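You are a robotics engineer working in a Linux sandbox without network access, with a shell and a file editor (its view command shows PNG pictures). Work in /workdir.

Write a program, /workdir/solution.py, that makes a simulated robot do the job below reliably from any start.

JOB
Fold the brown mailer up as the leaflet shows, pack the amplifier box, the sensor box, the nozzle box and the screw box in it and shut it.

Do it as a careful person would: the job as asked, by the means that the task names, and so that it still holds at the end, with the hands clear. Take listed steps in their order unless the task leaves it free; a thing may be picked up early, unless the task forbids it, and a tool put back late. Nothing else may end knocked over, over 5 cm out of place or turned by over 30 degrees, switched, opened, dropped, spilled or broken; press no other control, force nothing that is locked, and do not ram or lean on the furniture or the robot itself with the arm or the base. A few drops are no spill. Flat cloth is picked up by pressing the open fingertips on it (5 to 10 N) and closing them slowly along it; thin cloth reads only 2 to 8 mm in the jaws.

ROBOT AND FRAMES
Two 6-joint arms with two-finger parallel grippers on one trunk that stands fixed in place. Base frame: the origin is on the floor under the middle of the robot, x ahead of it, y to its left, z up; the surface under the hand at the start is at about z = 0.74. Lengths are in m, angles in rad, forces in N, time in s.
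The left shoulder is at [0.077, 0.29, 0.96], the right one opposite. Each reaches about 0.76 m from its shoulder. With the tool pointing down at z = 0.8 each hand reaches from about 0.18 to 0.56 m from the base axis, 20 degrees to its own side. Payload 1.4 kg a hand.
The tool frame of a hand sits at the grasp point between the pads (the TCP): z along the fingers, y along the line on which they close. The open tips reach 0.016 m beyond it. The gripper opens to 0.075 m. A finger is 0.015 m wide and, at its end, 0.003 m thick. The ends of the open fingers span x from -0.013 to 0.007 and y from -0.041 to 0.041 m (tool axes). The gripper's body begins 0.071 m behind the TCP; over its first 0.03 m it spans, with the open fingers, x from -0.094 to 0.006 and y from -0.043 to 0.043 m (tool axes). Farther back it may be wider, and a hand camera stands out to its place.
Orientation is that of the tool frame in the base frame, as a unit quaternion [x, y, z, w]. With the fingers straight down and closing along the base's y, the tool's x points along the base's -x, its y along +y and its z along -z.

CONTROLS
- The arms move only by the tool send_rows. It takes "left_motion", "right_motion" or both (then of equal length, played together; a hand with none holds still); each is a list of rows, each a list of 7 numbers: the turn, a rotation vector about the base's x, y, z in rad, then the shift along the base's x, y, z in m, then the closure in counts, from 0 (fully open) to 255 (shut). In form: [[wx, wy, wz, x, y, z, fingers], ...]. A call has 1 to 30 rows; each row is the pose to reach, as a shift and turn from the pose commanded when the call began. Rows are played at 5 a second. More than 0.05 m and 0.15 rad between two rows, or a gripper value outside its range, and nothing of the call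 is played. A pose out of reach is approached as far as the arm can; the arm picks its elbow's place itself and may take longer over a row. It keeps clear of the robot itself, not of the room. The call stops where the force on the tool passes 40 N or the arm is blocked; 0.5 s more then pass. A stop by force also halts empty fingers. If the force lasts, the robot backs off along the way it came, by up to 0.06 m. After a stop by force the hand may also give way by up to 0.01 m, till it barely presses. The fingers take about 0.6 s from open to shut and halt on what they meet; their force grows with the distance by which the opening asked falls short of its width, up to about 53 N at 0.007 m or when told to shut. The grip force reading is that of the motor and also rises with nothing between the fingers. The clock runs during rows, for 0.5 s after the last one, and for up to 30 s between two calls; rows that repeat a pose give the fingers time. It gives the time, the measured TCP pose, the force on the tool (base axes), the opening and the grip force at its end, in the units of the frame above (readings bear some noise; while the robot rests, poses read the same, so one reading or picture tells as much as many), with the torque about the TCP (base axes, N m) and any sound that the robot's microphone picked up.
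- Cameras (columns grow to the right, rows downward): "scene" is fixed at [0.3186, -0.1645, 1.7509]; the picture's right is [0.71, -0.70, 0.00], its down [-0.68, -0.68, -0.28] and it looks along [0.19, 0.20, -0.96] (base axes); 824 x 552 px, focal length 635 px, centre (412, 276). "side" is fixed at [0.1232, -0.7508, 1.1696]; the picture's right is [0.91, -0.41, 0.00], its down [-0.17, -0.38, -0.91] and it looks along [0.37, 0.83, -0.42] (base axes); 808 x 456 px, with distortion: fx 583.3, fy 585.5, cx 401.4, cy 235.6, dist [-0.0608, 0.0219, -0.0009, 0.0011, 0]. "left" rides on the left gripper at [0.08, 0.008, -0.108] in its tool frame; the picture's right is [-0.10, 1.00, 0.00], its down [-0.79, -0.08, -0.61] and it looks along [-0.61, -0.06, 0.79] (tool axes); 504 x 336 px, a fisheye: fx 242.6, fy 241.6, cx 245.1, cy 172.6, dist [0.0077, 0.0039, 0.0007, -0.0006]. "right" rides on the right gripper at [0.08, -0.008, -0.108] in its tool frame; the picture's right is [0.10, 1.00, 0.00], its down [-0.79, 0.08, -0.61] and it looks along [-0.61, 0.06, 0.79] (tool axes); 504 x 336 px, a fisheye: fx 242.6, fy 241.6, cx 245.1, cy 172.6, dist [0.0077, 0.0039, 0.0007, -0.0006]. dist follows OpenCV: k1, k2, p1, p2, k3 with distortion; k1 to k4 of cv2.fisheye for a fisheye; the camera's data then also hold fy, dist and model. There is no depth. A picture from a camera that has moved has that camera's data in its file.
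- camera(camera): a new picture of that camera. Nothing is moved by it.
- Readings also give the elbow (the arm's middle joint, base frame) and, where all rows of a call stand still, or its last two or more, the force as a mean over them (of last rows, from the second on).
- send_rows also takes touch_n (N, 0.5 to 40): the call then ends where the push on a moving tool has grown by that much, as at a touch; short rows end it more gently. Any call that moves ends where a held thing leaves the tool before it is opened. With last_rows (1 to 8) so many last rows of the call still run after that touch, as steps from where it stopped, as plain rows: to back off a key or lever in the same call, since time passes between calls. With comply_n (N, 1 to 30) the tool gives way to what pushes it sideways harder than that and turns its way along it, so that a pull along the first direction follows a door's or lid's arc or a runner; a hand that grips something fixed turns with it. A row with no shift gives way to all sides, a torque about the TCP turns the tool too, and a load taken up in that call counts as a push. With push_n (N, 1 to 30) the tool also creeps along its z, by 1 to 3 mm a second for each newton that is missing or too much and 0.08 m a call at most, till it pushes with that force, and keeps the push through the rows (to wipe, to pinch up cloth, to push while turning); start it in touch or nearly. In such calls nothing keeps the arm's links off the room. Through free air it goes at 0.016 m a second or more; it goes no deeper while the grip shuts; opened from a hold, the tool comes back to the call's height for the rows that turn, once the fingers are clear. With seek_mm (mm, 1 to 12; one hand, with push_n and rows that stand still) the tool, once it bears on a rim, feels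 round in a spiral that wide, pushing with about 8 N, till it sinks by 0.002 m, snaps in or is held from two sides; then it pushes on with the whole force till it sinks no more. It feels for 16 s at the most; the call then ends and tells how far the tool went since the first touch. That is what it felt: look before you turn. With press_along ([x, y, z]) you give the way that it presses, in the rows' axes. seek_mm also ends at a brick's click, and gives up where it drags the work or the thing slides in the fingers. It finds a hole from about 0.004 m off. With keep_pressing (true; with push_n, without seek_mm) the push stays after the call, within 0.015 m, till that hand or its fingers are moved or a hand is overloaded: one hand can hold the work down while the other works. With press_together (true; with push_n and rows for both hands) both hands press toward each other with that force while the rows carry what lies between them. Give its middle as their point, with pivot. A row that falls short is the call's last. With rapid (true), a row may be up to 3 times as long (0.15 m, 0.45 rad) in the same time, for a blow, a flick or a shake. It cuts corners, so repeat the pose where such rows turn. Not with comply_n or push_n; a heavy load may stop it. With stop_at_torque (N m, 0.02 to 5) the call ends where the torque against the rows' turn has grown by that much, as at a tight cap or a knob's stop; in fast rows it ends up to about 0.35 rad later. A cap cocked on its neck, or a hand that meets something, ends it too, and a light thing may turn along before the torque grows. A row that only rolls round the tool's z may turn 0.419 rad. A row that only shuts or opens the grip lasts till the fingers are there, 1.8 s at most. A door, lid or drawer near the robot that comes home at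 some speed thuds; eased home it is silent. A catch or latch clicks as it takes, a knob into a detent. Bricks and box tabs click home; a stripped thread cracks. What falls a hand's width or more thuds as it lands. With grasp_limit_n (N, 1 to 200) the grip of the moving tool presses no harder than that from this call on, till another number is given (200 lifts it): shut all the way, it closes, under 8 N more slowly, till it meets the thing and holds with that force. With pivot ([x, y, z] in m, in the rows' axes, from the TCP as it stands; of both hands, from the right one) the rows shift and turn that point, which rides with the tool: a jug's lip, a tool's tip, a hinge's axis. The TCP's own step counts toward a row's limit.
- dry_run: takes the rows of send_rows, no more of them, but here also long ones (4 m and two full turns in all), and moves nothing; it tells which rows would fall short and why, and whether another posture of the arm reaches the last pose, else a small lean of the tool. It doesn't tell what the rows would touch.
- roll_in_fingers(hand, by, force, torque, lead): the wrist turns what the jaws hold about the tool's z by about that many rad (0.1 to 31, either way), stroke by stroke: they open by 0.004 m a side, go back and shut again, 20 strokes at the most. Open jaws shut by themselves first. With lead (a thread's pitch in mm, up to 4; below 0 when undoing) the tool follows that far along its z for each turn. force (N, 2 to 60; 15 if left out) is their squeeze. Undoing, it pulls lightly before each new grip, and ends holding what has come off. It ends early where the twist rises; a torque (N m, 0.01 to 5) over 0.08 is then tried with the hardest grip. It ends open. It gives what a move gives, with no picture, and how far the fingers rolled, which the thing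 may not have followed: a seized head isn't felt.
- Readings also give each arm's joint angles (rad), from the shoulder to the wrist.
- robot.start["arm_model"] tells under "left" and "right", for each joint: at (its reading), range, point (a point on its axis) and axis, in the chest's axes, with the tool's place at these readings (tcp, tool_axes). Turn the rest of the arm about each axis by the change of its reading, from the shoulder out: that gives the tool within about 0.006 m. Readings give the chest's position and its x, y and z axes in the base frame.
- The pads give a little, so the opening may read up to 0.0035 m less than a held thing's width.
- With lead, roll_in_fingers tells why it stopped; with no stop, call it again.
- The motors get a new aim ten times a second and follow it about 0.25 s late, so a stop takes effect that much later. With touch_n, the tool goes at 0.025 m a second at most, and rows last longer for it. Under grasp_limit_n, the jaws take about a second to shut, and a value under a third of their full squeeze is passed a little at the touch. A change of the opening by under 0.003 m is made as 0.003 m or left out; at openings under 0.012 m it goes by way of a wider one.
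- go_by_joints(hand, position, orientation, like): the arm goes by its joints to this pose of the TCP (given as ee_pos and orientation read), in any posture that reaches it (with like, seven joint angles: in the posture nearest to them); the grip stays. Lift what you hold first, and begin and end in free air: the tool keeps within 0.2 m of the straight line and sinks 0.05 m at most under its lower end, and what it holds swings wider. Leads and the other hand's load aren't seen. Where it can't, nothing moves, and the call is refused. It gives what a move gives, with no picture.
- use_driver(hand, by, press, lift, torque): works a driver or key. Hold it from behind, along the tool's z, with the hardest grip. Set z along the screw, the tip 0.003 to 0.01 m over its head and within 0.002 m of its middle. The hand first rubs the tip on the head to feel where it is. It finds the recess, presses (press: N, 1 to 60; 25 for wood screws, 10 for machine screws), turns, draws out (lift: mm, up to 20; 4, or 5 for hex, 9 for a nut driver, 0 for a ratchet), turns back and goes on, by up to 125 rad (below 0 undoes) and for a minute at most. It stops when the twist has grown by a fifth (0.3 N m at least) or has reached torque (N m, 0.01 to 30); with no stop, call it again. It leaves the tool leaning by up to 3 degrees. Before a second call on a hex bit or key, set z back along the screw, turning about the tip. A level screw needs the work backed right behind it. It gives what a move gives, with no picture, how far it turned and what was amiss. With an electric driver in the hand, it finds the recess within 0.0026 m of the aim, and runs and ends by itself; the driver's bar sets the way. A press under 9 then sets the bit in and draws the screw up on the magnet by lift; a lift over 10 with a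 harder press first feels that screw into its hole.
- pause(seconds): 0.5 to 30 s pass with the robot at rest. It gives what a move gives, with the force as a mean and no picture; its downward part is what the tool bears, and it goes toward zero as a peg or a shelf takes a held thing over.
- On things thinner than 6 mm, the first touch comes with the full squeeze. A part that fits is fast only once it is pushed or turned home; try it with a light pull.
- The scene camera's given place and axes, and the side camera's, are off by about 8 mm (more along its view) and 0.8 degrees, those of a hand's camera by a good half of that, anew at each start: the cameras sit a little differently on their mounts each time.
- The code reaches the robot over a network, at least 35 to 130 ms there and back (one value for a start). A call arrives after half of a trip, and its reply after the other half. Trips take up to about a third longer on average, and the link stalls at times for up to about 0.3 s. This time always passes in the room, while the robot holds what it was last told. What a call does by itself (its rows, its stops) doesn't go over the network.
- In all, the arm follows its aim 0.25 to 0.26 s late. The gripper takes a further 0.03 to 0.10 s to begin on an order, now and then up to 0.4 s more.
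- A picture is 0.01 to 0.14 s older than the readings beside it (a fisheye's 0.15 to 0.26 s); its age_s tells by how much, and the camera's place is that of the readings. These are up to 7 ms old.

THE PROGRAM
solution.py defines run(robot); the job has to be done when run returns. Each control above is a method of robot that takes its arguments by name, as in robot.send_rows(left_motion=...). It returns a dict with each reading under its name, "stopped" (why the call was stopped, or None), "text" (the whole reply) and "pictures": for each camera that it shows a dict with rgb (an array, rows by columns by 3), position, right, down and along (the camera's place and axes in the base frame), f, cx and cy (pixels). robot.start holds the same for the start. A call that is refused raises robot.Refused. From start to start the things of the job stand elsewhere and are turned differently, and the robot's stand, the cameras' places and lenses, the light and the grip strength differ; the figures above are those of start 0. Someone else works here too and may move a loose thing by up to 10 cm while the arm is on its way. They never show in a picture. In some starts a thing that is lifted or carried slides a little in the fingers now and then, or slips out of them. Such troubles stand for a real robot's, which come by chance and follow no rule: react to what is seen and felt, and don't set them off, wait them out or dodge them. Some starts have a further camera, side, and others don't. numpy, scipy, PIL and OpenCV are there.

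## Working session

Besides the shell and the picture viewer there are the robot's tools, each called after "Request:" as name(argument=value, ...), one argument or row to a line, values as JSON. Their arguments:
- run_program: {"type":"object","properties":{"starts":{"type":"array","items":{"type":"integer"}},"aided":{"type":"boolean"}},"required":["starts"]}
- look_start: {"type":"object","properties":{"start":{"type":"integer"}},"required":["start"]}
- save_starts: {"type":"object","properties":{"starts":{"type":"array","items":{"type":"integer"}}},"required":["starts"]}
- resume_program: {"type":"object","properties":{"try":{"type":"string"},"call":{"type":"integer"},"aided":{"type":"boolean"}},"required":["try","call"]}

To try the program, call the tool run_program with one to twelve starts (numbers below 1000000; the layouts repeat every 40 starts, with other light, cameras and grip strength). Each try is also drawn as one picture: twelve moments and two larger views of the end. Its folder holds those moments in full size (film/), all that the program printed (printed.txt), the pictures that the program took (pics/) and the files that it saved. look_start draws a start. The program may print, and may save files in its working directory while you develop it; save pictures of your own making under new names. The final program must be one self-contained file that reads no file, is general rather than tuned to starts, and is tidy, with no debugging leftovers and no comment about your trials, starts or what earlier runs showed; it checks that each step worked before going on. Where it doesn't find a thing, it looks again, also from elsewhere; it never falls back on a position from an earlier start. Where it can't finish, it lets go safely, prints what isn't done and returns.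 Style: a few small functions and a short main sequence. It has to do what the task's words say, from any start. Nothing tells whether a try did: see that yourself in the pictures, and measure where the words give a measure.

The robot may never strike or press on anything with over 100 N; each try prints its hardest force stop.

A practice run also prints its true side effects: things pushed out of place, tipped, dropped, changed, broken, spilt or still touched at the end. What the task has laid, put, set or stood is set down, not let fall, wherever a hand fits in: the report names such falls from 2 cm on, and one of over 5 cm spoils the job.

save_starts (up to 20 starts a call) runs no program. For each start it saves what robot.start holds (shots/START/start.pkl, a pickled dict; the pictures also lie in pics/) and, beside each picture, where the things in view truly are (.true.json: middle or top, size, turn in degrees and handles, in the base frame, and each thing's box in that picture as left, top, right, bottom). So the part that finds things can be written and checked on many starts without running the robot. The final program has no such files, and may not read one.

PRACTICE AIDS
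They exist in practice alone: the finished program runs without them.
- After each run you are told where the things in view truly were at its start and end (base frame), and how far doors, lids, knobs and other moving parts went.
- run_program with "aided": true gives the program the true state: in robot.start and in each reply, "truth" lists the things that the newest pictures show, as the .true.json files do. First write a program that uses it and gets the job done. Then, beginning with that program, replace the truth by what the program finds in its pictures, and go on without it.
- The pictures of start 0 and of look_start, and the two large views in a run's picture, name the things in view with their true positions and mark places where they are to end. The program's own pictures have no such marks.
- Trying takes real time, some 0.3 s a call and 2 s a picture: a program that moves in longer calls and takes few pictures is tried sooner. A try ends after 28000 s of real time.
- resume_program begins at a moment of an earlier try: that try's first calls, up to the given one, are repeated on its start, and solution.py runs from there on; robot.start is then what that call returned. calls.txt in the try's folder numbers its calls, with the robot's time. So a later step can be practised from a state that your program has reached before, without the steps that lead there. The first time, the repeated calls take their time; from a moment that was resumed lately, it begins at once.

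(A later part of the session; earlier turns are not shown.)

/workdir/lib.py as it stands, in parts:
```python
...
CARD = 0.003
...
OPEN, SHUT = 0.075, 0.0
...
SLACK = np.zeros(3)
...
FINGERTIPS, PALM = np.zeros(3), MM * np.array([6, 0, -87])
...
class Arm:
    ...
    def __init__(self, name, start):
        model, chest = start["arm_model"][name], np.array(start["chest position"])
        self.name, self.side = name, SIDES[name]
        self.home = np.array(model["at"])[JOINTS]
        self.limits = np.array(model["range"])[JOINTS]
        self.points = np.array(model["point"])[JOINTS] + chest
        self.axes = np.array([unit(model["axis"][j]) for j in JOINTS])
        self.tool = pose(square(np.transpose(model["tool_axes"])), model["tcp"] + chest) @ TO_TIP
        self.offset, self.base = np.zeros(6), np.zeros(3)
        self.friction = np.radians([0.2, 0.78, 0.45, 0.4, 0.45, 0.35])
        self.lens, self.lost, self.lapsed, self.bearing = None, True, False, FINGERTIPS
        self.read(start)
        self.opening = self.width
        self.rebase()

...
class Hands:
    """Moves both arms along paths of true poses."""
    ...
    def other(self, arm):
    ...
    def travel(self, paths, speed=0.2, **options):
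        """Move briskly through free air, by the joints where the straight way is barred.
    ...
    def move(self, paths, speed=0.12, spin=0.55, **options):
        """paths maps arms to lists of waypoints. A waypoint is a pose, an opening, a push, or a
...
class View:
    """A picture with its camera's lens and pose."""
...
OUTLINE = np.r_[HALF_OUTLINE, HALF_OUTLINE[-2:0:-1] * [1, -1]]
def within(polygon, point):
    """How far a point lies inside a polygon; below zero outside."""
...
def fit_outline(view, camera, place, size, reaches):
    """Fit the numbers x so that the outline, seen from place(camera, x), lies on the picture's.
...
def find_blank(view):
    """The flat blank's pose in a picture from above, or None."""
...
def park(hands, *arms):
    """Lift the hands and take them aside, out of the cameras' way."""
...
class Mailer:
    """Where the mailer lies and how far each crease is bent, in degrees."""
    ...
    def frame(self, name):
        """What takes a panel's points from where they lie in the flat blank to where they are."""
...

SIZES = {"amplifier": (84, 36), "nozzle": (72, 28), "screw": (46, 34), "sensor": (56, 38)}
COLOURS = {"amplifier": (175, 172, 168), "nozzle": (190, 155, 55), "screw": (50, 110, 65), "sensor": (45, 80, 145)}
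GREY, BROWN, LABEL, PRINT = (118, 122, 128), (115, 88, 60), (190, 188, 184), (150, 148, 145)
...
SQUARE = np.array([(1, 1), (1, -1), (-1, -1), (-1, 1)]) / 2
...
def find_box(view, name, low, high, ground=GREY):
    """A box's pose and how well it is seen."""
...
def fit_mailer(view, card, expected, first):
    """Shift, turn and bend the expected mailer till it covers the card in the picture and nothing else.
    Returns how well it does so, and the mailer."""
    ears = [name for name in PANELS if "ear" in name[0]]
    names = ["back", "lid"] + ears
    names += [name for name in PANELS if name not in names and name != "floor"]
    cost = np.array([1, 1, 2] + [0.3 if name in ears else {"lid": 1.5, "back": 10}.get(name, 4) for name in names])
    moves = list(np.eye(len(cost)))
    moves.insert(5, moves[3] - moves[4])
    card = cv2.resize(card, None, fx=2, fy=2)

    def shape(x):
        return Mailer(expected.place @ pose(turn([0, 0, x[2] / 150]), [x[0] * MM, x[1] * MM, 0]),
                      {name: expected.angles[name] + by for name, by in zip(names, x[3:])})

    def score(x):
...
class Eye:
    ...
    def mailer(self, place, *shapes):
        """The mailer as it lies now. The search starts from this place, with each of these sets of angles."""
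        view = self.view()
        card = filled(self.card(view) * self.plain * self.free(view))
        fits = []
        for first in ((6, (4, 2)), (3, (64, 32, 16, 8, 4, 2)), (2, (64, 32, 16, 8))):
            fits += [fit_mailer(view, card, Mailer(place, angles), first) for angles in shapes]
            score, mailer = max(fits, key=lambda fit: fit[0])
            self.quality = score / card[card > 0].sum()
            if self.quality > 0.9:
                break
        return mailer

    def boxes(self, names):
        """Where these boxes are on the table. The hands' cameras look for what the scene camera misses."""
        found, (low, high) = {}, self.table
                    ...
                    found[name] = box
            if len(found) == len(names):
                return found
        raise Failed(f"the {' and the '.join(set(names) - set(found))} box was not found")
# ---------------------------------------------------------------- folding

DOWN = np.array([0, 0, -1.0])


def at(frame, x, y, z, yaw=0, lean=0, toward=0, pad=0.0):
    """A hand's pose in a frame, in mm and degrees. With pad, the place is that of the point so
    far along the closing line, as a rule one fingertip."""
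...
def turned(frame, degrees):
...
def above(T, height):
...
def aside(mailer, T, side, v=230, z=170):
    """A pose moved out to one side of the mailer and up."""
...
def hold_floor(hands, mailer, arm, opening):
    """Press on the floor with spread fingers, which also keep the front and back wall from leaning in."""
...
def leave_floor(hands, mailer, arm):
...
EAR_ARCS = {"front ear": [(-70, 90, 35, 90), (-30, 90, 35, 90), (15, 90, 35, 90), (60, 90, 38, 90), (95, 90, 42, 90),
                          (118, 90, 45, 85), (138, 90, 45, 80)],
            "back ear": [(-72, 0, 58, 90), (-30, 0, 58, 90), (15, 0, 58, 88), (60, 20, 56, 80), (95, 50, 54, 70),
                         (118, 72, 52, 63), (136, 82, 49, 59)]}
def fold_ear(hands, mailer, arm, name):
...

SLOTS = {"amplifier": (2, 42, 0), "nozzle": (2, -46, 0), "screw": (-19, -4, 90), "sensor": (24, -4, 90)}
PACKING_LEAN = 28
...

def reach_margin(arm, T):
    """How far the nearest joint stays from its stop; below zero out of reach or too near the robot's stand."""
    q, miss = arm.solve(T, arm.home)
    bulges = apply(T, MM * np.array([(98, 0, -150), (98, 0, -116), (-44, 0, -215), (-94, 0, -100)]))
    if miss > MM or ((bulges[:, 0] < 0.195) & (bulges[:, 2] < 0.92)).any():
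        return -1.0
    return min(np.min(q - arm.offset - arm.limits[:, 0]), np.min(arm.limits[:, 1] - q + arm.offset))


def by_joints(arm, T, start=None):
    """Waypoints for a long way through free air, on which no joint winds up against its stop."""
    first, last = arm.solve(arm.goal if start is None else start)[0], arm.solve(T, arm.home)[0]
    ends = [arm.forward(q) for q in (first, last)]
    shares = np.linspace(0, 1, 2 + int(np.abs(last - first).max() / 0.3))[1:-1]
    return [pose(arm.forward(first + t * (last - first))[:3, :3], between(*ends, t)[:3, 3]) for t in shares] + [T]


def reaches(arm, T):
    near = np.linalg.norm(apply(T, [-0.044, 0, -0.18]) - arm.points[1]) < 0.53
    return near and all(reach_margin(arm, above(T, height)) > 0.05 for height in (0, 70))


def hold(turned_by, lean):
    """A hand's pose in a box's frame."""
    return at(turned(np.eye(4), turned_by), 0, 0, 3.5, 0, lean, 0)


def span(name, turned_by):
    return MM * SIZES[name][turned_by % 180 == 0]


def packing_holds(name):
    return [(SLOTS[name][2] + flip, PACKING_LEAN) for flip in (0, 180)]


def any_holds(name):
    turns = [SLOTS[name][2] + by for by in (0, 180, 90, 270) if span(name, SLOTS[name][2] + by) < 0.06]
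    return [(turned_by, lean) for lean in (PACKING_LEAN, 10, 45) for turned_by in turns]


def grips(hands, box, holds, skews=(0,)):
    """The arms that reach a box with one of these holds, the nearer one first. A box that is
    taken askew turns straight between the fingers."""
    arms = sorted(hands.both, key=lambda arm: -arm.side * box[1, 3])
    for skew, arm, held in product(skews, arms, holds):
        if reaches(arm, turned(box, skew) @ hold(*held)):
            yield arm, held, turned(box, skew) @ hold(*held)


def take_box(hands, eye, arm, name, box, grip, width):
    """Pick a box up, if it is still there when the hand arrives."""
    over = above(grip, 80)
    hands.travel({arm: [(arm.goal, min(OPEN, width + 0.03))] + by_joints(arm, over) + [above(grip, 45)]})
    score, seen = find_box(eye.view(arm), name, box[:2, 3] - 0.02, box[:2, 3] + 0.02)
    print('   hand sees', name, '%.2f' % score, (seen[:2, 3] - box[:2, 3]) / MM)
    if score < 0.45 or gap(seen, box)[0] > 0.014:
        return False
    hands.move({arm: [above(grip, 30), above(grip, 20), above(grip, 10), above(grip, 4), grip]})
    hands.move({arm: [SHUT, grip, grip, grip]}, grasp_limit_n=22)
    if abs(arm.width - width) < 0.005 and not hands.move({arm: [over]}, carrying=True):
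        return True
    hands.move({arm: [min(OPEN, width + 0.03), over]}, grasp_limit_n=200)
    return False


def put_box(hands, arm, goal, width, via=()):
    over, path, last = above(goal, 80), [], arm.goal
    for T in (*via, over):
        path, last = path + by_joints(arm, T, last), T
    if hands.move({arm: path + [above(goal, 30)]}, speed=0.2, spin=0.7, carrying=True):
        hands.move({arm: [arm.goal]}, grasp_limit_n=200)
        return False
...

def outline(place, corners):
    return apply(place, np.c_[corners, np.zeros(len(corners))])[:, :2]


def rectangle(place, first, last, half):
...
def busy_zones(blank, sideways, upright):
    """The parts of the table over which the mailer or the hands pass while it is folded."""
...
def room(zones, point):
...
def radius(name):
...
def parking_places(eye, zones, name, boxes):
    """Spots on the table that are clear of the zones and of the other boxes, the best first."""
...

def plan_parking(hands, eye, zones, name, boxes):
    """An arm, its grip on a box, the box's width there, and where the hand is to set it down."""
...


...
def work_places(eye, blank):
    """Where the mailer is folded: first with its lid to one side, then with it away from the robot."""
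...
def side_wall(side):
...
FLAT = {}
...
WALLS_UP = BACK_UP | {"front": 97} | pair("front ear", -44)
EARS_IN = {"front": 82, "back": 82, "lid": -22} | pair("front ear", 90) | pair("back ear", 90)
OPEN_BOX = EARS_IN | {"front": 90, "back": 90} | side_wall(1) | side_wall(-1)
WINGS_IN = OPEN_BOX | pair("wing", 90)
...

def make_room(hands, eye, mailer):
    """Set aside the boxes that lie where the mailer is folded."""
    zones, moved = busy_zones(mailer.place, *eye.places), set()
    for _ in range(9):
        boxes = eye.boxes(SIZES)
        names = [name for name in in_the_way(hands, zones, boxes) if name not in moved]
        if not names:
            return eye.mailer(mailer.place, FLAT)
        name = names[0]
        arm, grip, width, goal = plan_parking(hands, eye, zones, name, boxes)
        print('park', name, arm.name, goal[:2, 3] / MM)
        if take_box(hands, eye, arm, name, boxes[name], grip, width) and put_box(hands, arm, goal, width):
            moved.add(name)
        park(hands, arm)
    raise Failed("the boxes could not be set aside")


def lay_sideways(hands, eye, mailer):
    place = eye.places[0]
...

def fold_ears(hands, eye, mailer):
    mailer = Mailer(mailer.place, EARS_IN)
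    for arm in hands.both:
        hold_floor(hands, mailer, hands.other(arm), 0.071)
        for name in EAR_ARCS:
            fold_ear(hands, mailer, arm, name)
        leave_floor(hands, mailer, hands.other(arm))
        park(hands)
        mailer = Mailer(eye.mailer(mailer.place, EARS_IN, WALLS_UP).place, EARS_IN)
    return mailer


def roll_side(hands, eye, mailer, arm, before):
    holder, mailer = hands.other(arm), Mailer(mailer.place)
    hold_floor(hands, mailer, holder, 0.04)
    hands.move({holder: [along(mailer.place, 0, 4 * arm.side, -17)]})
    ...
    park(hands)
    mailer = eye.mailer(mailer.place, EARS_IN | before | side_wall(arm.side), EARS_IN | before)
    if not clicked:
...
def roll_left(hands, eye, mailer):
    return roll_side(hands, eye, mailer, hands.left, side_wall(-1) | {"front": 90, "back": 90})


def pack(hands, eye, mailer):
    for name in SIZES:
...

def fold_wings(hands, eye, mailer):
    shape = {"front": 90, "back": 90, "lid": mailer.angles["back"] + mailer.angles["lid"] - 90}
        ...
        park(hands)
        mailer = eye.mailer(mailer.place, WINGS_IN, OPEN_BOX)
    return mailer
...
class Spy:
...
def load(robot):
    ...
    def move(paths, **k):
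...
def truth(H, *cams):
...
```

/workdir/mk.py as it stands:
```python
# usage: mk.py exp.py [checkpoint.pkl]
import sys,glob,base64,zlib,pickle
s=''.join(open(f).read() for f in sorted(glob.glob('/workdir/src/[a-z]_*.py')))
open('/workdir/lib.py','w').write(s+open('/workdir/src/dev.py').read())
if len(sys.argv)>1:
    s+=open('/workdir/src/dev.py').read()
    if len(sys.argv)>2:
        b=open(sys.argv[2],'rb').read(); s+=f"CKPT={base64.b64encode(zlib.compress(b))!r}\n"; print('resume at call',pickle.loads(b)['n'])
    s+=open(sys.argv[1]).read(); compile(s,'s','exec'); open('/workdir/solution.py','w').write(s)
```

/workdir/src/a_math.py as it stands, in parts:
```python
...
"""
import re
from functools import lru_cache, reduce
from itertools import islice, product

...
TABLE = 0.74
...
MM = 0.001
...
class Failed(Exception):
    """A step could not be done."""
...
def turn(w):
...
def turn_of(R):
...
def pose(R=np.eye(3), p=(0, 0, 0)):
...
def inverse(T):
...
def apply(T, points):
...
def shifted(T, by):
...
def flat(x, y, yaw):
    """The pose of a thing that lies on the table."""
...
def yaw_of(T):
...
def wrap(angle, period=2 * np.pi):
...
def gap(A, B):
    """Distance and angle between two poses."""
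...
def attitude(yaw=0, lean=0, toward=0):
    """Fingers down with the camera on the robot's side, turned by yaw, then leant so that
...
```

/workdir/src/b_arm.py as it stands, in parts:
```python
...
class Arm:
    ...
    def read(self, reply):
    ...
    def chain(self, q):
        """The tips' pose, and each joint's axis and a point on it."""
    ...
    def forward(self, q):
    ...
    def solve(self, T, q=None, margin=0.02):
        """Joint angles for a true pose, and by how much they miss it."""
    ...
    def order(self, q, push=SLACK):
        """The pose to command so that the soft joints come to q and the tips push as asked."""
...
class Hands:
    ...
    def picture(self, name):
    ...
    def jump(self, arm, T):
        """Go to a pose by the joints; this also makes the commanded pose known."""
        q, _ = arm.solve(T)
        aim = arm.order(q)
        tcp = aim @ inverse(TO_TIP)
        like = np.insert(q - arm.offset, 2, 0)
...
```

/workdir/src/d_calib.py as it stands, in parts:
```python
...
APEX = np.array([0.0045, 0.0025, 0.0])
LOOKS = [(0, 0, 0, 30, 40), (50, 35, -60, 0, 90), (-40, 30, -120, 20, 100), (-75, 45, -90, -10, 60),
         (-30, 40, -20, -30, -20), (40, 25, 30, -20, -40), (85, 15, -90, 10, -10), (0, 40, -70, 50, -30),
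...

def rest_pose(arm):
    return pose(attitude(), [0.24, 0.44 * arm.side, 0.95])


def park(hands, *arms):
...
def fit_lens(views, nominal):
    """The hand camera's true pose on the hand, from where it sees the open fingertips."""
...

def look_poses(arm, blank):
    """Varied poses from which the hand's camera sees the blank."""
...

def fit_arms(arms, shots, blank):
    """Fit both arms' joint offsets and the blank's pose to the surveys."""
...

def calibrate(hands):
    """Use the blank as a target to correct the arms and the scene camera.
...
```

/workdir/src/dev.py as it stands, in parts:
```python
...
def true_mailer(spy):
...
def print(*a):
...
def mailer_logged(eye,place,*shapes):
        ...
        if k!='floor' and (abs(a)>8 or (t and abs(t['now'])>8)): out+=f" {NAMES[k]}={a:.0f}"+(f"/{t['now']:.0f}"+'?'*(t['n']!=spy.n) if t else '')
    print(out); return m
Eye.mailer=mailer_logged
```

```bash
cd /workdir; python3 - <<'E'
import re
def sub(p,a,b,n=1):
    s=open(p).read(); assert a in s,(p,a); open(p,'w').write(s.replace(a,b) if n==0 else s.replace(a,b,n))
def cut(p,a,b,new):
    s=open(p).read(); i=s.index(a); j=s.index(b,i) if b else len(s); open(p,'w').write(s[:i]+new+s[j:])
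open('ed.py','w').write('''def sub(p,a,b,n=1):
    p='/workdir/src/'+p+'.py'; s=open(p).read(); assert a in s,(p,a); open(p,'w').write(s.replace(a,b) if n==0 else s.replace(a,b,n))
def cut(p,a,b,new):
    p='/workdir/src/'+p+'.py'; s=open(p).read(); i=s.index(a); j=s.index(b,i) if b else len(s); open(p,'w').write(s[:i]+new+s[j:])
''')
p='src/d_calib.py'
cut(p,'LOOKS = [','\n\n\ndef rest_pose','''# The hand's yaw, lean and its bearing, then its place from the blank's middle in mm.
LOOKS = [(75, 50, -90, 20, 260, 130), (60, 60, -90, -50, 240, 110), (85, 55, -60, -10, 180, 90),
         (70, 55, -60, -120, 60, 90), (50, 25, -30, -60, -80, 140), (55, 20, 0, 60, -60, 90),
         (75, 5, 90, 100, -60, 50), (-45, 20, 0, -110, -80, 140), (-90, 25, 0, 30, 120, 110),
         (-90, 25, -150, -10, 130, 100), (-45, 55, -90, 30, 110, 180), (-40, 20, -30, 80, 140, 80),
         (-30, 10, 60, 100, 190, 180), (-65, 50, -30, -80, 240, 170)]''')
cut(p,'def look_poses','def fit_arms','''def reach_margin(arm, T):
    """How far the nearest joint stays from its stop; below zero out of reach or too near the robot's stand."""
    q, miss = arm.solve(T, arm.home)
    bulges = apply(T, MM * np.array([(98, 0, -150), (98, 0, -116), (-44, 0, -215), (-94, 0, -100)]))
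    if miss > MM or ((bulges[:, 0] < 0.195) & (bulges[:, 2] < 0.92)).any():
        return -1.0
    return min(np.min(q - arm.offset - arm.limits[:, 0]), np.min(arm.limits[:, 1] - q + arm.offset))


def look_poses(arm, blank):
    """Varied poses from which the hand's camera sees the blank."""
    for yaw, lean, toward, dx, dy, height in LOOKS:
        place = np.array([min(blank[0, 3], 0.42), blank[1, 3], TABLE]) + MM * np.array([dx, dy * arm.side, height + 15])
        poses = (pose(attitude(yaw * arm.side, lean, toward * arm.side), place + back * np.array([-0.5, arm.side, 0]))
                 for back in np.arange(0, 0.13, 0.02))
        yield from islice((T for T in poses if reach_margin(arm, T) > 0.08), 1)


def survey(hands, arm, blank):
    """Look at the blank from many postures, and learn the joints' friction and the camera's place.
    Returns the joint readings and the view for each posture."""
    shots, lags = [], []
    friction, arm.friction = arm.friction, np.zeros(6)
    for T in look_poses(arm, blank):
        with suppress(hands.robot.Refused):
            hands.jump(arm, T)
            shots.append((arm.joints, View(hands.picture(arm.name))))
            lags.append(arm.goal_joints - arm.offset - arm.joints)
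            nominal = inverse(arm.reading) @ shots[-1][1].given
    if len(shots) < 4:
        raise Failed(f"the {arm.name} hand cannot look at the mailer")
    arm.friction = 0.9 * (friction + 2 * np.median(np.abs(lags), 0)) / 3
    arm.lens = fit_lens([view for _, view in shots], nominal)
    hands.jump(arm, rest_pose(arm))
    return shots


def sightings(arm, shots, blank):
    """The joint readings and the camera's pose in the blank's frame, for each view that shows it well."""
    found = []
    for joints, view in shots:
        camera = inverse(blank) @ arm.forward(joints + arm.offset) @ arm.lens
        camera, _ = fit_outline(view, camera, slide, 3, (30, 18))
        camera, agree = fit_outline(view, camera, nudge, 6, (14, 8, 4, 3, 2))
        if agree > 90:
            found.append((joints, camera))
    return found


''')
cut(p,'def fit_arms','def calibrate','''def fit_arms(seen, blank):
    """Fit both arms' joint offsets and the blank's pose to the sightings."""
    def residuals(x):
        place = flat(*x[:3])
        out = [(x[:3] - start) / [0.012, 0.012, 0.01]]
        for arm, e in zip(seen, x[3:].reshape(2, -1)):
            out += [e[:6] / 0.025, e[6:9] / 0.002, e[9:12] / 0.005, e[12:] / 0.0007]
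            for joints, camera in seen[arm]:
                hand = place @ camera @ inverse(arm.lens) @ pose(turn(e[9:12]), e[12:])
                told = shifted(arm.chain(joints + e[:6])[0], e[6:9])
                out += [(hand[:3, 3] - told[:3, 3]) / 0.0014, turn_of(hand[:3, :3] @ told[:3, :3].T) / 0.007]
        return np.concatenate(out)

    start = np.r_[blank[:2, 3], yaw_of(blank)]
    x = least_squares(residuals, np.r_[start, np.zeros(30)], loss="soft_l1", f_scale=1.5).x
    for arm, e in zip(seen, x[3:].reshape(2, -1)):
        arm.goal_joints = arm.goal_joints - arm.offset + e[:6]
        arm.offset, arm.base = e[:6], e[6:9]
        arm.lens = inverse(pose(turn(e[9:12]), e[12:])) @ arm.lens
        arm.goal = arm.forward(arm.goal_joints)
    return flat(*x[:3])


''')
cut(p,'def calibrate',None,'''def see_blank(hands):
    """A view from the scene camera and the flat blank's pose in it."""
    for back in (0, 0.04, 0.08):
        for arm in hands.both:
            hands.jump(arm, shifted(rest_pose(arm), [-back, back * arm.side, 0]))
        scene = View(hands.picture("scene"))
        blank = find_blank(scene)
        if blank is not None:
            return scene, blank
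    raise Failed("the flat mailer was not found")


def calibrate(hands):
    """Use the blank as a target to correct the arms and the scene camera.
    Returns the scene camera's view and the blank's pose."""
    _, blank = see_blank(hands)
    for _ in range(3):
        shots = {arm: survey(hands, arm, blank) for arm in hands.both}
        before, (scene, blank) = blank, see_blank(hands)
        if np.greater(gap(before, blank), [0.002, 0.01]).any():
            continue
        true_blank = blank
        for _ in range(3):
            seen = {arm: sightings(arm, shots[arm], true_blank) for arm in hands.both}
            true_blank = fit_arms(seen, blank)
        dbg_shots(hands, seen, shots, blank, true_blank)
        if min(map(len, seen.values())) >= 5:
            scene.T = true_blank @ fit_outline(scene, inverse(blank) @ scene.T, nudge, 6, (4, 3, 2))[0]
            return scene, true_blank
    raise Failed("the flat mailer was not seen well enough")
''')
sub('src/a_math.py','import re\n','import re\nfrom contextlib import suppress\n')
sub('src/b_arm.py','''        q, _ = arm.solve(T)
        aim = arm.order(q)
''','''        q, _ = arm.solve(T)
        aim = arm.order(q)
''')
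open('src/dev.py','a').write('''
def dbg_shots(H,seen,shots,blank,fit):
    spy=H.robot; t=true_mailer(spy) if 'brown mailer' in spy.T else None
    pickle.dump(dict(seen={a.name:v for a,v in seen.items()},arms=[a.__dict__ for a in H.both],blank=blank,fit=fit,true=t),open('cal.pkl','wb'))
    for a in H.both:
        e=np.array([(fit@c@inverse(a.lens))[:3,3]-a.forward(q+a.offset)[:3,3] for q,c in seen[a]])/MM
        print('cal',a.name,len(seen[a]),'/',len(shots[a]),'rms',np.sqrt((e**2).mean(0)),'max %.1f'%np.abs(e).max(),np.degrees(a.offset))
def box_report(H):
    spy=H.robot; out=''
    if 'brown mailer' not in spy.T: return out
    M=true_mailer(spy)
    for k,t in spy.T.items():
        if k.endswith(' box'):
            p=apply(inverse(M),t['centre'])/MM
            if abs(p[0])<70 and abs(p[1])<100: out+=f" {k[:3]}({p[0]:.0f},{p[1]:.0f},{p[2]:.0f},{np.degrees(wrap(np.radians(t['yaw'])-yaw_of(M),np.pi)):.0f},t{t['tilt']})"
    return out
''')
sub('src/dev.py',"    print(out); return m","    print(out+box_report(H)); return m")
E
grep -n "goal_joints" src/b_arm.py | head -20
```

```text
45:        self.goal_joints = self.joints + self.offset
75:        q = self.goal_joints if q is None else q
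95:        self.lead = np.clip(self.lead + 3 * (q - self.goal_joints), -self.friction, self.friction)
96:        self.goal_joints, self.push = q, push
182:            held = {arm: (arm.order(arm.goal_joints, arm.push), arm.opening) for arm in self.both if arm.lapsed}
```

```bash
cd /workdir; python3 - <<'E'
from ed import *
sub('d_calib','100, -60, 50)','100, -60, 80)'); sub('d_calib','height + 15]','height]'); sub('d_calib','80, 140, 80)','80, 140, 90)')
sub('d_calib','arm.lens = fit_lens(','arm.lens = arm.mount = fit_lens(')
sub('d_calib','place @ camera @ inverse(arm.lens) @ pose','place @ camera @ inverse(arm.mount) @ pose')
sub('d_calib','e[12:])) @ arm.lens','e[12:])) @ arm.mount')
sub('b_arm','self.lens, self.lost, self.lapsed, self.bearing = None, True, False, FINGERTIPS','self.mount = self.lens = None\n        self.lost, self.lapsed, self.bearing = True, False, FINGERTIPS')
sub('b_arm','''        q, _ = arm.solve(T)
        aim = arm.order(q)
''','''        q, miss = arm.solve(T)
        q = q if miss < MM else min((q, miss), arm.solve(T, arm.home), key=lambda found: found[1])[0]
        aim = arm.order(q)
''')
cut('i_pack','SLOTS = {','def by_joints','''# For each box: how it is turned in the hand, the hand's lean, and its way in as u, v and height in mm.
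# On its way the sensor box pushes the amplifier box aside.
SLOTS = {"amplifier": (0, 28, [(0, 34, 18), (2, 34, 0)]),
         "sensor": (90, 36, [(10, -23, 18), (10, -23, 3), (6, -12, 3), (6, 6, 3), (27, 4, 2), (27, 4, 0)]),
         "nozzle": (0, 28, [(2, -50, 18), (2, -45, 0)]),
         "screw": (90, 19, [(-14, 3, 24), (-19, 3, 0)])}
GRIP_HEIGHT = 3


''')
cut('i_pack','def reaches','def span','''def reaches(arm, T, margin):
    near = np.linalg.norm(apply(T, [-0.044, 0, -0.18]) - arm.points[1]) < 0.53
    return near and all(reach_margin(arm, above(T, height)) > margin for height in (0, 80))


def hold(turned_by, lean):
    """A hand's pose in a box's frame."""
    return at(turned(np.eye(4), turned_by), 0, 0, GRIP_HEIGHT, 0, lean, 0)


''')
cut('i_pack','def packing_holds','def outline','''def packing_holds(name):
    turned_by, lean, _ = SLOTS[name]
    return [(turned_by + flip, lean) for flip in (0, 180)]


def any_holds(name):
    turns = [SLOTS[name][0] + by for by in (0, 180, 90, 270) if span(name, SLOTS[name][0] + by) < 0.06]
    return [(turned_by, lean) for lean in (28, 10, 45) for turned_by in turns]


def grips(hands, box, holds, skews=(0,), margins=(0.15,)):
    """The arms that reach a box with one of these holds, the nearer one first. A box that is
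    taken askew turns straight between the fingers."""
    arms = sorted(hands.both, key=lambda arm: -arm.side * box[1, 3])
    for skew, margin, arm, held in product(skews, margins, arms, holds):
        if reaches(arm, turned(box, skew) @ hold(*held), margin):
            yield arm, held, turned(box, skew) @ hold(*held)


def holds(arm, width):
    return abs(arm.width - width) < 0.005


def take_box(hands, eye, arm, name, box, grip, width):
    """Pick a box up, if it is still there when the hand arrives."""
    hands.travel({arm: [(arm.goal, min(OPEN, width + 0.03))] + by_joints(arm, above(grip, 80)) + [above(grip, 45)]})
    score, seen = find_box(eye.view(arm), name, box[:2, 3] - 0.02, box[:2, 3] + 0.02)
    print('   hand sees', name, '%.2f' % score, (seen[:2, 3] - box[:2, 3]) / MM)
    if score < 0.45 or gap(seen, box)[0] > 0.014:
        return False
    grip = shifted(grip, 0.35 * (seen - box)[:3, 3])
    hands.move({arm: [above(grip, 30), above(grip, 20), above(grip, 10), above(grip, 4), grip]})
    hands.move({arm: [SHUT, grip, grip, grip]}, grasp_limit_n=22)
    return holds(arm, width) and not hands.move({arm: [above(grip, 80)]}, carrying=True)


def put_box(hands, arm, width, way, via=()):
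    """Carry a box to the beginning of a way down, follow that and let go."""
    for T in (*via, above(way[0], 62)):
        if hands.travel({arm: by_joints(arm, T)}, carrying=True) or not holds(arm, width):
            return False
    if (hands.move({arm: [above(way[0], 25)]}, speed=0.1, carrying=True)
            or hands.move({arm: [*way, 1.5 * DOWN]}, speed=0.045, carrying=True)):
        return False
    arm.opening = arm.width - 0.002
    hands.move({arm: [width + 0.005, (way[-1], SLACK), above(way[-1], 14), above(way[-1], 85)]}, grasp_limit_n=200)
    return True


def straight_down(T):
    return [above(T, 18), T]


def move_box(hands, eye, arm, name, box, grip, width, way, via=()):
    """Take a box and put it down elsewhere. If the way is barred, it goes back to where it was."""
    done = take_box(hands, eye, arm, name, box, grip, width) and put_box(hands, arm, width, way, via)
    if not done and arm.opening == SHUT and holds(arm, width):
        put_box(hands, arm, width, straight_down(grip), [above(arm.goal, 60)])
    lifted = above(arm.goal, max(0.0, TABLE + 0.09 - arm.goal[2, 3]) / MM)
    hands.move({arm: [min(OPEN, width + 0.01), lifted]}, grasp_limit_n=200)
    if done and via:
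        hands.travel({arm: list(via)})
    park(hands, arm)
    return done


''')
cut('i_pack','def plan_parking',None,'''def set_aside(hands, eye, zones, name, boxes):
    """Move a box to a spot outside the zones, from where it can be packed."""
    options = list(islice(grips(hands, boxes[name], any_holds(name), (0, 15, -15, 30, -30), (0.12, 0.05)), 4))
    for spot in parking_places(eye, zones, name, boxes):
        for (arm, held, grip), yaw in product(options, (0, 40, -40)):
            box = flat(*spot, np.radians(yaw - held[0]))
            if (arm.side * spot[1] > -0.15 and reaches(arm, box @ hold(*held), 0.12)
                    and any(grips(hands, box, packing_holds(name), margins=(0.2,)))):
                print('park', name, arm.name, np.array(spot) / MM)
                return move_box(hands, eye, arm, name, boxes[name], grip, span(name, held[0]),
                                straight_down(box @ hold(*held)))
    raise Failed(f"there is no place for the {name} box")


def in_the_way(hands, zones, boxes):
    return [name for name, box in boxes.items() if room(zones, box[:2, 3]) < radius(name)
            or not any(grips(hands, box, packing_holds(name)))]


def stow(hands, eye, mailer, name, box):
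    """Put a box in its place in the mailer, or first to where the hand can take it as it has to."""
    for arm, held, grip in grips(hands, box, packing_holds(name), (0, 15, -15), (0.15, 0.06)):
        way = [at(mailer.place, u, v, CARD / MM + GRIP_HEIGHT + height, 0, held[1], 0) for u, v, height in SLOTS[name][2]]
        via = pose(way[0][:3, :3], apply(mailer.place, [-0.015, 0.23 * arm.side, 0.1]))
        return move_box(hands, eye, arm, name, box, grip, span(name, held[0]), way, [via])
    others = list(SLOTS)[list(SLOTS).index(name):]
    set_aside(hands, eye, [rectangle(mailer.place, -100, 300, 170)], name, eye.boxes(others) | {name: box})
    return False
''')
cut('k_main','def make_room','def lay_sideways','''def make_room(hands, eye, mailer):
    """Set aside the boxes that lie where the mailer is folded."""
    zones, moved = busy_zones(mailer.place, *eye.places), set()
    for _ in range(9):
        boxes = eye.boxes(SLOTS)
        for name in SLOTS.keys() - boxes.keys():
            raise Failed(f"the {name} box was not found")
        names = [name for name in in_the_way(hands, zones, boxes) if name not in moved]
        if not names:
            return eye.mailer(mailer.place, FLAT)
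        if set_aside(hands, eye, zones, names[0], boxes):
            moved.add(names[0])
    raise Failed("the boxes could not be set aside")


''')
cut('k_main','def pack(','def fold_wings','''def pack_box(hands, eye, mailer, name):
    put = False
    for _ in range(5):
        box = eye.boxes([name]).get(name)
        if box is None and not put:
            break
        if box is None or within(rectangle(mailer.place, -54, 54, 90), box[:2, 3]) > 0:
            return mailer
        put = stow(hands, eye, mailer, name, box)
        mailer = eye.mailer(mailer.place, OPEN_BOX, OPEN_BOX | {"lid": 5})
        if eye.packed(mailer, name):
            return mailer
    raise Failed(f"the {name} box is not packed")


def pack(hands, eye, mailer):
    for name in SLOTS:
        mailer = pack_box(hands, eye, mailer, name)
    return mailer


''')
sub('f_look','''            if len(found) == len(names):
                return found
        raise Failed(f"the {' and the '.join(set(names) - set(found))} box was not found")
''','''            if len(found) == len(names):
                break
        return found

    def packed(self, mailer, name):
        middle, reach = mailer.place[:2, 3], np.array([0.035, 0.065])
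        score, box = find_box(self.view(), name, middle - reach, middle + reach, BROWN)
        print('   packed', name, '%.2f' % score, apply(inverse(mailer.place), box[:3, 3]) / MM)
        return score > 0.62
''')
sub('f_look','''            if self.quality > 0.9:
                break
        return mailer
''','''            if self.quality > 0.95:
                break
        if self.quality < 0.8:
            raise Failed("the mailer does not look as it should")
        return mailer
''')
sub('f_look','''    cost = np.array([1, 1, 2] + [0.3 if name in ears else {"lid": 1.5, "back": 10}.get(name, 4) for name in names])
''','''    if expected.angles["inner", 1] and expected.angles["inner", -1]:
        names = ["back", "lid", "flap", ("wing", 1), ("wing", -1)]
    cost = np.array([1, 1, 2] + [0.3 if name in ears else {"lid": 1.5, "back": 10}.get(name, 4) for name in names])
''')
sub('f_look','''                      {name: expected.angles[name] + by for name, by in zip(names, x[3:])})''','''                      expected.angles | {name: expected.angles[name] + by for name, by in zip(names, x[3:])})''')
cut('k_main','def fold_ears','def roll_side','''def fold_ears(hands, eye, mailer):
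    shape = WALLS_UP | {"front": 82, "back": 82}
    for arm in hands.both:
        mailer = Mailer(mailer.place, EARS_IN)
        hold_floor(hands, mailer, hands.other(arm), 0.071)
        for name in EAR_ARCS:
            fold_ear(hands, mailer, arm, name)
        leave_floor(hands, mailer, hands.other(arm))
        park(hands)
        shapes = [shape | {(name, arm.side): 90 for name in names} for names in (EAR_ARCS, ["front ear"], ["back ear"], [])]
        mailer, shape = eye.mailer(mailer.place, *shapes), shapes[0]
    return mailer


''')
sub('k_main','EARS_IN | before | side_wall(arm.side), EARS_IN | before)','UPRIGHT | before | side_wall(arm.side), UPRIGHT | before)')
sub('k_main','OPEN_BOX = EARS_IN | {"front": 90, "back": 90} | side_wall(1)','UPRIGHT = EARS_IN | {"front": 90, "back": 90}\nOPEN_BOX = UPRIGHT | side_wall(1)')
sub('k_main','side_wall(-1) | {"front": 90, "back": 90})','side_wall(-1))')
sub('k_main','''        mailer = eye.mailer(mailer.place, WINGS_IN, OPEN_BOX)''','''        mailer = eye.mailer(mailer.place, WINGS_IN, OPEN_BOX | {("wing", -1): 90}, OPEN_BOX)''')
sub('f_look','SIZES = {"amplifier": (84, 36), "nozzle": (72, 28), "screw": (46, 34), "sensor": (56, 38)}','SIZES = {"amplifier": (84, 36), "sensor": (56, 38), "nozzle": (72, 28), "screw": (46, 34)}')
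E
cat > t.py <<'E'
from refit import *
import lib,time
print=say
TB=pickle.load(open('tables.pkl','rb'))
class E: pass
def fake(hands, eye, arm, name, box, grip, width, way, via=()):
    lib._last=(arm,grip,way[-1]); return True
lib.move_box=fake
for i in range(30):
    st=geo.start(i); T=geo.truth(i)
    class R: start=st
    H=Hands(R); b=T['brown mailer']; blank=flat(*b['centre'][:2],np.radians(b['yaw']+90))
    e=E(); e.table=TB[i]; P=work_places(e,blank); zones=busy_zones(blank,*P)
    boxes={n:flat(*T[n+' box']['centre'][:2],np.radians(T[n+' box']['yaw'])) for n in SLOTS if n+' box' in T}
    out=f'{i} looks {[len(list(look_poses(a,blank))) for a in H.both]}'; t0=time.time()
    for n in in_the_way(H,zones,boxes):
        try:
            set_aside(H,e,zones,n,boxes); arm,grip,goal=lib._last; boxes[n]=goal@inverse(grip)@boxes[n]
            out+=f' {n[:3]}:{arm.name[0]}({boxes[n][0,3]/MM:.0f},{boxes[n][1,3]/MM:.0f}|{(room(zones,boxes[n][:2,3])-radius(n))/MM:.0f})'
        except Failed as x: out+=f' {n[:3]}:FAIL'
    print(out,'%.0fs'%(time.time()-t0))
E
python3 mk.py; python3 -c "
import pickle; T=pickle.load(open('tables.pkl','rb')); print(type(T), T[0])"; timeout 550 python3 t.py
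```

```text
<class 'dict'> (array([ 0.296, -0.452]), array([0.741, 0.398]))
0 looks [14, 14] sen:l(496,343|4) noz:r(496,-377|26) scr:r(596,-277|30) 2s
1 looks [11, 13] amp:l(578,226|21) sen:l(518,326|24) noz:r(518,-354|29) 1s
2 looks [12, 12] amp:l(636,256|12) sen:l(556,256|4) scr:r(616,-384|56) 2s
3 looks [14, 13] noz:r(522,-261|-4) 0s
4 looks [13, 13] sen:l(313,390|37) noz:r(533,-310|24) scr:r(613,-250|13) 2s
5 looks [12, 12] noz:r(573,-320|57) scr:r(573,-240|6) 1s
6 looks [14, 14] noz:r(551,-255|11) scr:r(611,-215|12) 2s
7 looks [12, 12] amp:l(628,259|63) sen:l(548,219|4) 1s
8 looks [14, 14] amp:l(543,316|20) sen:l(323,376|22) scr:r(603,-264|24) 1s
9 looks [14, 14] amp:l(362,401|35) noz:r(642,-239|23) 1s
10 looks [13, 13] amp:l(543,296|22) sen:l(643,356|125) scr:r(603,-324|83) 3s
11 looks [13, 13] amp:l(587,256|29) sen:l(627,176|-8) noz:r(647,-284|33) 1s
12 looks [13, 13] amp:l(634,276|28) sen:l(534,276|4) noz:r(614,-304|20) 1s
13 looks [14, 14] amp:l(605,265|22) sen:l(625,185|-8) noz:r(425,-395|36) scr:FAIL 1s
14 looks [12, 12] amp:l(319,395|29) noz:r(619,-225|31) scr:r(539,-265|26) 1s
15 looks [14, 13] amp:l(530,350|30) sen:l(610,250|23) noz:r(330,-390|31) scr:r(510,-310|21) 2s
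16 looks [13, 13] amp:l(324,386|20) sen:l(524,286|21) noz:r(624,-354|123) 1s
17 looks [14, 14] amp:l(450,395|29) sen:l(610,295|41) noz:r(530,-325|32) scr:r(610,-265|26) 1s
18 looks [14, 14] amp:l(552,295|13) noz:r(352,-385|26) 1s
19 looks [13, 12] amp:l(323,394|28) scr:r(523,-306|34) 1s
20 looks [14, 14] sen:l(640,352|128) noz:r(520,-368|31) scr:r(620,-288|45) 1s
21 looks [12, 13] amp:l(529,280|23) sen:l(629,220|36) 1s
22 looks [14, 14] amp:l(520,319|14) scr:r(520,-321|19) 1s
23 looks [12, 12] noz:r(594,-273|23) scr:r(514,-273|-6) 1s
24 looks [14, 14] amp:l(559,297|21) sen:l(379,377|23) scr:r(519,-323|30) 1s
25 looks [13, 13] sen:l(425,382|28) noz:r(525,-278|26) scr:r(605,-218|36) 1s
26 looks [13, 13] amp:l(414,404|38) noz:r(554,-256|20) scr:r(614,-316|96) 2s
27 looks [14, 14] amp:l(417,404|38) noz:r(537,-316|31) scr:r(617,-256|20) 2s
28 looks [12, 13] amp:l(531,295|25) sen:l(651,255|71) noz:r(631,-285|64) 2s
29 looks [12, 11] amp:l(557,253|29) sen:l(637,193|9) scr:r(297,-387|32) 1s
```

```bash
cd /workdir; cat > t2.py <<'E'
exec(open('t.py').read().split('for i in range(30)')[0])
ims=[]
for i in (13,11,3,23):
    st=geo.start(i); T=geo.truth(i)
    class R: start=st
    H=Hands(R); b=T['brown mailer']; blank=flat(*b['centre'][:2],np.radians(b['yaw']+90))
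    e=E(); e.table=TB[i]; P=work_places(e,blank); zones=busy_zones(blank,*P)
    boxes={n:flat(*T[n+' box']['centre'][:2],np.radians(T[n+' box']['yaw'])) for n in SLOTS}
    im=np.full((420,760,3),255,np.uint8); px=lambda p: np.int32(np.c_[380-np.array(p)[:,1]*700,600-np.array(p)[:,0]*700])
    for z in zones: cv2.fillPoly(im,[px(z)],(200,220,240))
    lo,hi=TB[i]; cv2.polylines(im,[px([lo,(lo[0],hi[1]),hi+[.19,0],(hi[0]+.19,lo[1])])],True,0)
    cv2.polylines(im,[px(rectangle(flat(hi[0],(lo[1]+hi[1])/2,0),0,100,180))],True,0)
    cv2.polylines(im,[px(outline(blank,OUTLINE))],True,(0,80,160))
    def db(n,c): cv2.polylines(im,[px(outline(boxes[n],SQUARE*SIZES[n]*MM))],True,c,2); cv2.putText(im,n[:3],tuple(map(int,px([boxes[n][:2,3]])[0])),0,.5,c)
    for n in boxes: db(n,(0,0,255))
    for n in in_the_way(H,zones,boxes):
        try:
            set_aside(H,e,zones,n,boxes); arm,grip,goal=lib._last; boxes[n]=goal@inverse(grip)@boxes[n]; db(n,(0,160,0))
        except Failed as x: print(i,n,len(list(grips(H,boxes[n],any_holds(n),(0,15,-15,30,-30),(.05,)))),len(parking_places(e,zones,n,boxes)))
    ims.append(im)
cv2.imwrite('v/m.png',np.vstack([np.hstack(ims[:2]),np.hstack(ims[2:])]))
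E
python3 t2.py
```

```text
13 screw 0 335
```

View /workdir/v/m.png

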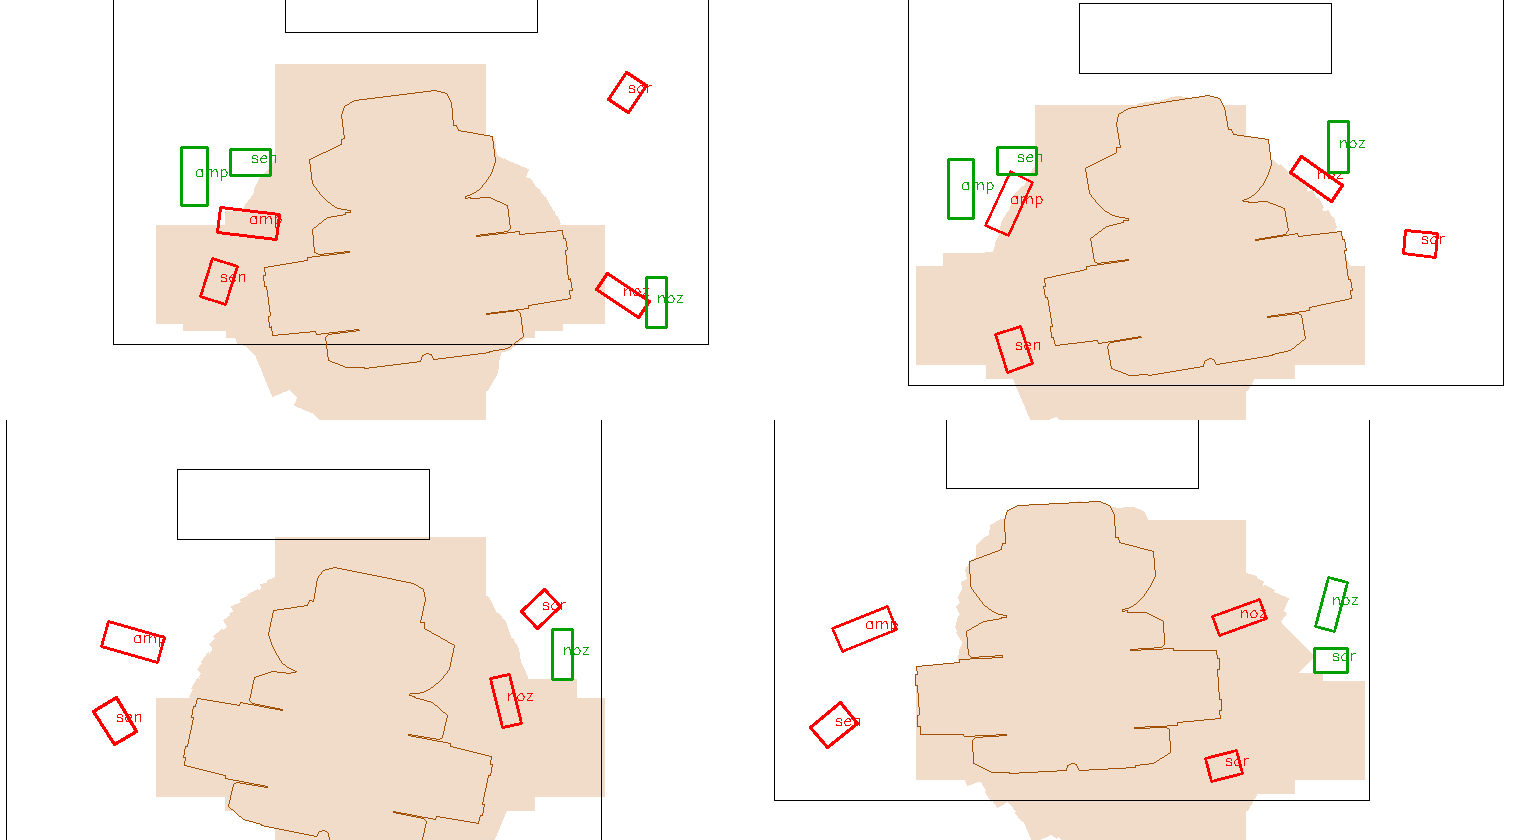

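```bash
cd /workdir; python3 - <<'E'
from ed import *
sub('i_pack','for lean in (28, 10, 45)','for lean in (28, 10, 45, 56)')
E
python3 mk.py; cat > t2.py <<'E'
exec(open('t.py').read().split('for i in range(30)')[0])
st=geo.start(0)
class R: start=st
H=Hands(R); rng=np.random.default_rng(0)
print([ (round(T[n+' box']['centre'][0],2),round(T[n+' box']['centre'][1],2)) for T in map(geo.truth,range(30)) for n in SLOTS if n+' box' in T and (T[n+' box']['centre'][0]>.66 or T[n+' box']['centre'][0]<.31)])
for name in ('amplifier','screw'):
  for x,y in ((.26,.2),(.26,.35),(.3,.25),(.66,.2),(.7,.2),(.7,.35),(.73,.2),(.73,.35),(.76,.3),(.66,.45)):
    print(name,x,y,''.join('x.'[not any(grips(H,flat(x,y,np.radians(a)),any_holds(name),(0,15,-15,30,-30),(.05,)))] for a in range(0,180,15)))
E
python3 t2.py
```

```text
[(0.3, 0.31), (0.29, 0.25), (0.67, -0.31), (0.67, 0.25), (0.72, -0.35), (0.29, -0.28), (0.29, 0.34), (0.28, -0.26), (0.29, 0.36), (0.68, -0.16), (0.3, 0.16), (0.3, -0.31)]
amplifier 0.26 0.2 .xxxxxxxxxxx
amplifier 0.26 0.35 ..xxxxxxxxx.
amplifier 0.3 0.25 .xxxxxxxxxxx
amplifier 0.66 0.2 xxxxx.xxxxxx
amplifier 0.7 0.2 xxxx....xxxx
amplifier 0.7 0.35 xxxxx....xxx
amplifier 0.73 0.2 ............
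amplifier 0.73 0.35 ............
amplifier 0.76 0.3 ............
amplifier 0.66 0.45 xxxxxxx..xxx
screw 0.26 0.2 xxxxxxxxxxxx
screw 0.26 0.35 xxxxxxxxxxxx
screw 0.3 0.25 xxxxxxxxxxxx
screw 0.66 0.2 xxxxxxxxxxxx
screw 0.7 0.2 xxxxxxxxxxxx
screw 0.7 0.35 xxxxxxxxxxxx
screw 0.73 0.2 ............
screw 0.73 0.35 ............
screw 0.76 0.3 ............
screw 0.66 0.45 xxxxxxxxxxxx
```

```bash
cd /workdir; cat > t2.py <<'E'
exec(open('t.py').read().split('for i in range(30)')[0])
st=geo.start(0)
class R: start=st
H=Hands(R); a=H.left; print(np.degrees(a.limits).T)
for x,y in ((.7,.35),(.725,.35),(.75,.3)):
  for lean in (28,45,56,65):
    o=[]
    for h in (0,40,80):
        T=above(flat(x,y,0)@hold(0,lean),h); q,e=a.solve(T,a.home); o.append(f'{np.linalg.norm(apply(T, [-0.044, 0, -0.18]) - a.points[1]):.3f} e{e/MM:.1f} {np.degrees(q[2]):.0f} m{reach_margin(a,T):.2f}')
    print(x,y,lean,o)
E
python3 t2.py
```

```text
[[-148.  -88.    2.  -88.    2. -118.]
 [ 173.  118.  175.   88.  178.  118.]]
0.7 0.35 28 ['0.581 e20.4 31 m-1.00', '0.580 e24.6 26 m-1.00', '0.582 e29.6 26 m-1.00']
0.7 0.35 45 ['0.533 e0.0 61 m0.88', '0.530 e0.0 61 m0.96', '0.530 e0.0 58 m0.98']
0.7 0.35 56 ['0.508 e0.0 78 m0.95', '0.503 e0.0 79 m1.05', '0.502 e0.0 78 m1.14']
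0.7 0.35 65 ['0.492 e0.0 87 m0.91', '0.486 e0.0 89 m0.99', '0.482 e0.0 89 m1.09']
0.725 0.35 28 ['0.606 e41.4 27 m-1.00', '0.605 e44.1 26 m-1.00', '0.607 e48.7 26 m-1.00']
0.725 0.35 45 ['0.558 e0.0 45 m0.75', '0.555 e0.0 44 m0.73', '0.555 e0.0 40 m0.66']
0.725 0.35 56 ['0.533 e0.0 67 m0.86', '0.528 e0.0 68 m0.96', '0.527 e0.0 67 m1.04']
0.725 0.35 65 ['0.517 e0.0 77 m0.87', '0.510 e0.0 79 m0.98', '0.507 e0.0 79 m1.07']
0.75 0.3 28 ['0.628 e60.0 26 m-1.00', '0.627 e62.2 26 m-1.00', '0.629 e45.9 12 m-1.00']
0.75 0.3 45 ['0.580 e2.3 9 m-1.00', '0.577 e3.5 8 m-1.00', '0.577 e7.9 28 m-1.00']
0.75 0.3 56 ['0.554 e0.0 55 m0.76', '0.550 e0.0 56 m0.85', '0.548 e0.0 54 m0.92']
0.75 0.3 65 ['0.538 e0.0 67 m0.79', '0.532 e0.0 69 m0.90', '0.529 e0.0 69 m0.99']
```

```bash
cd /workdir; python3 - <<'E'
from ed import *
sub('i_pack','- arm.points[1]) < 0.53','- arm.points[1]) < 0.57 - 0.15 * margin')
E
python3 mk.py; timeout 500 python3 t.py | grep "FAIL\|-[0-9]*)"
python3 mk.py exp.py
```

```text
3 looks [14, 13] noz:r(522,-261|-4) 1s
23 looks [12, 12] noz:r(594,-273|23) scr:r(514,-273|-6) 2s
```

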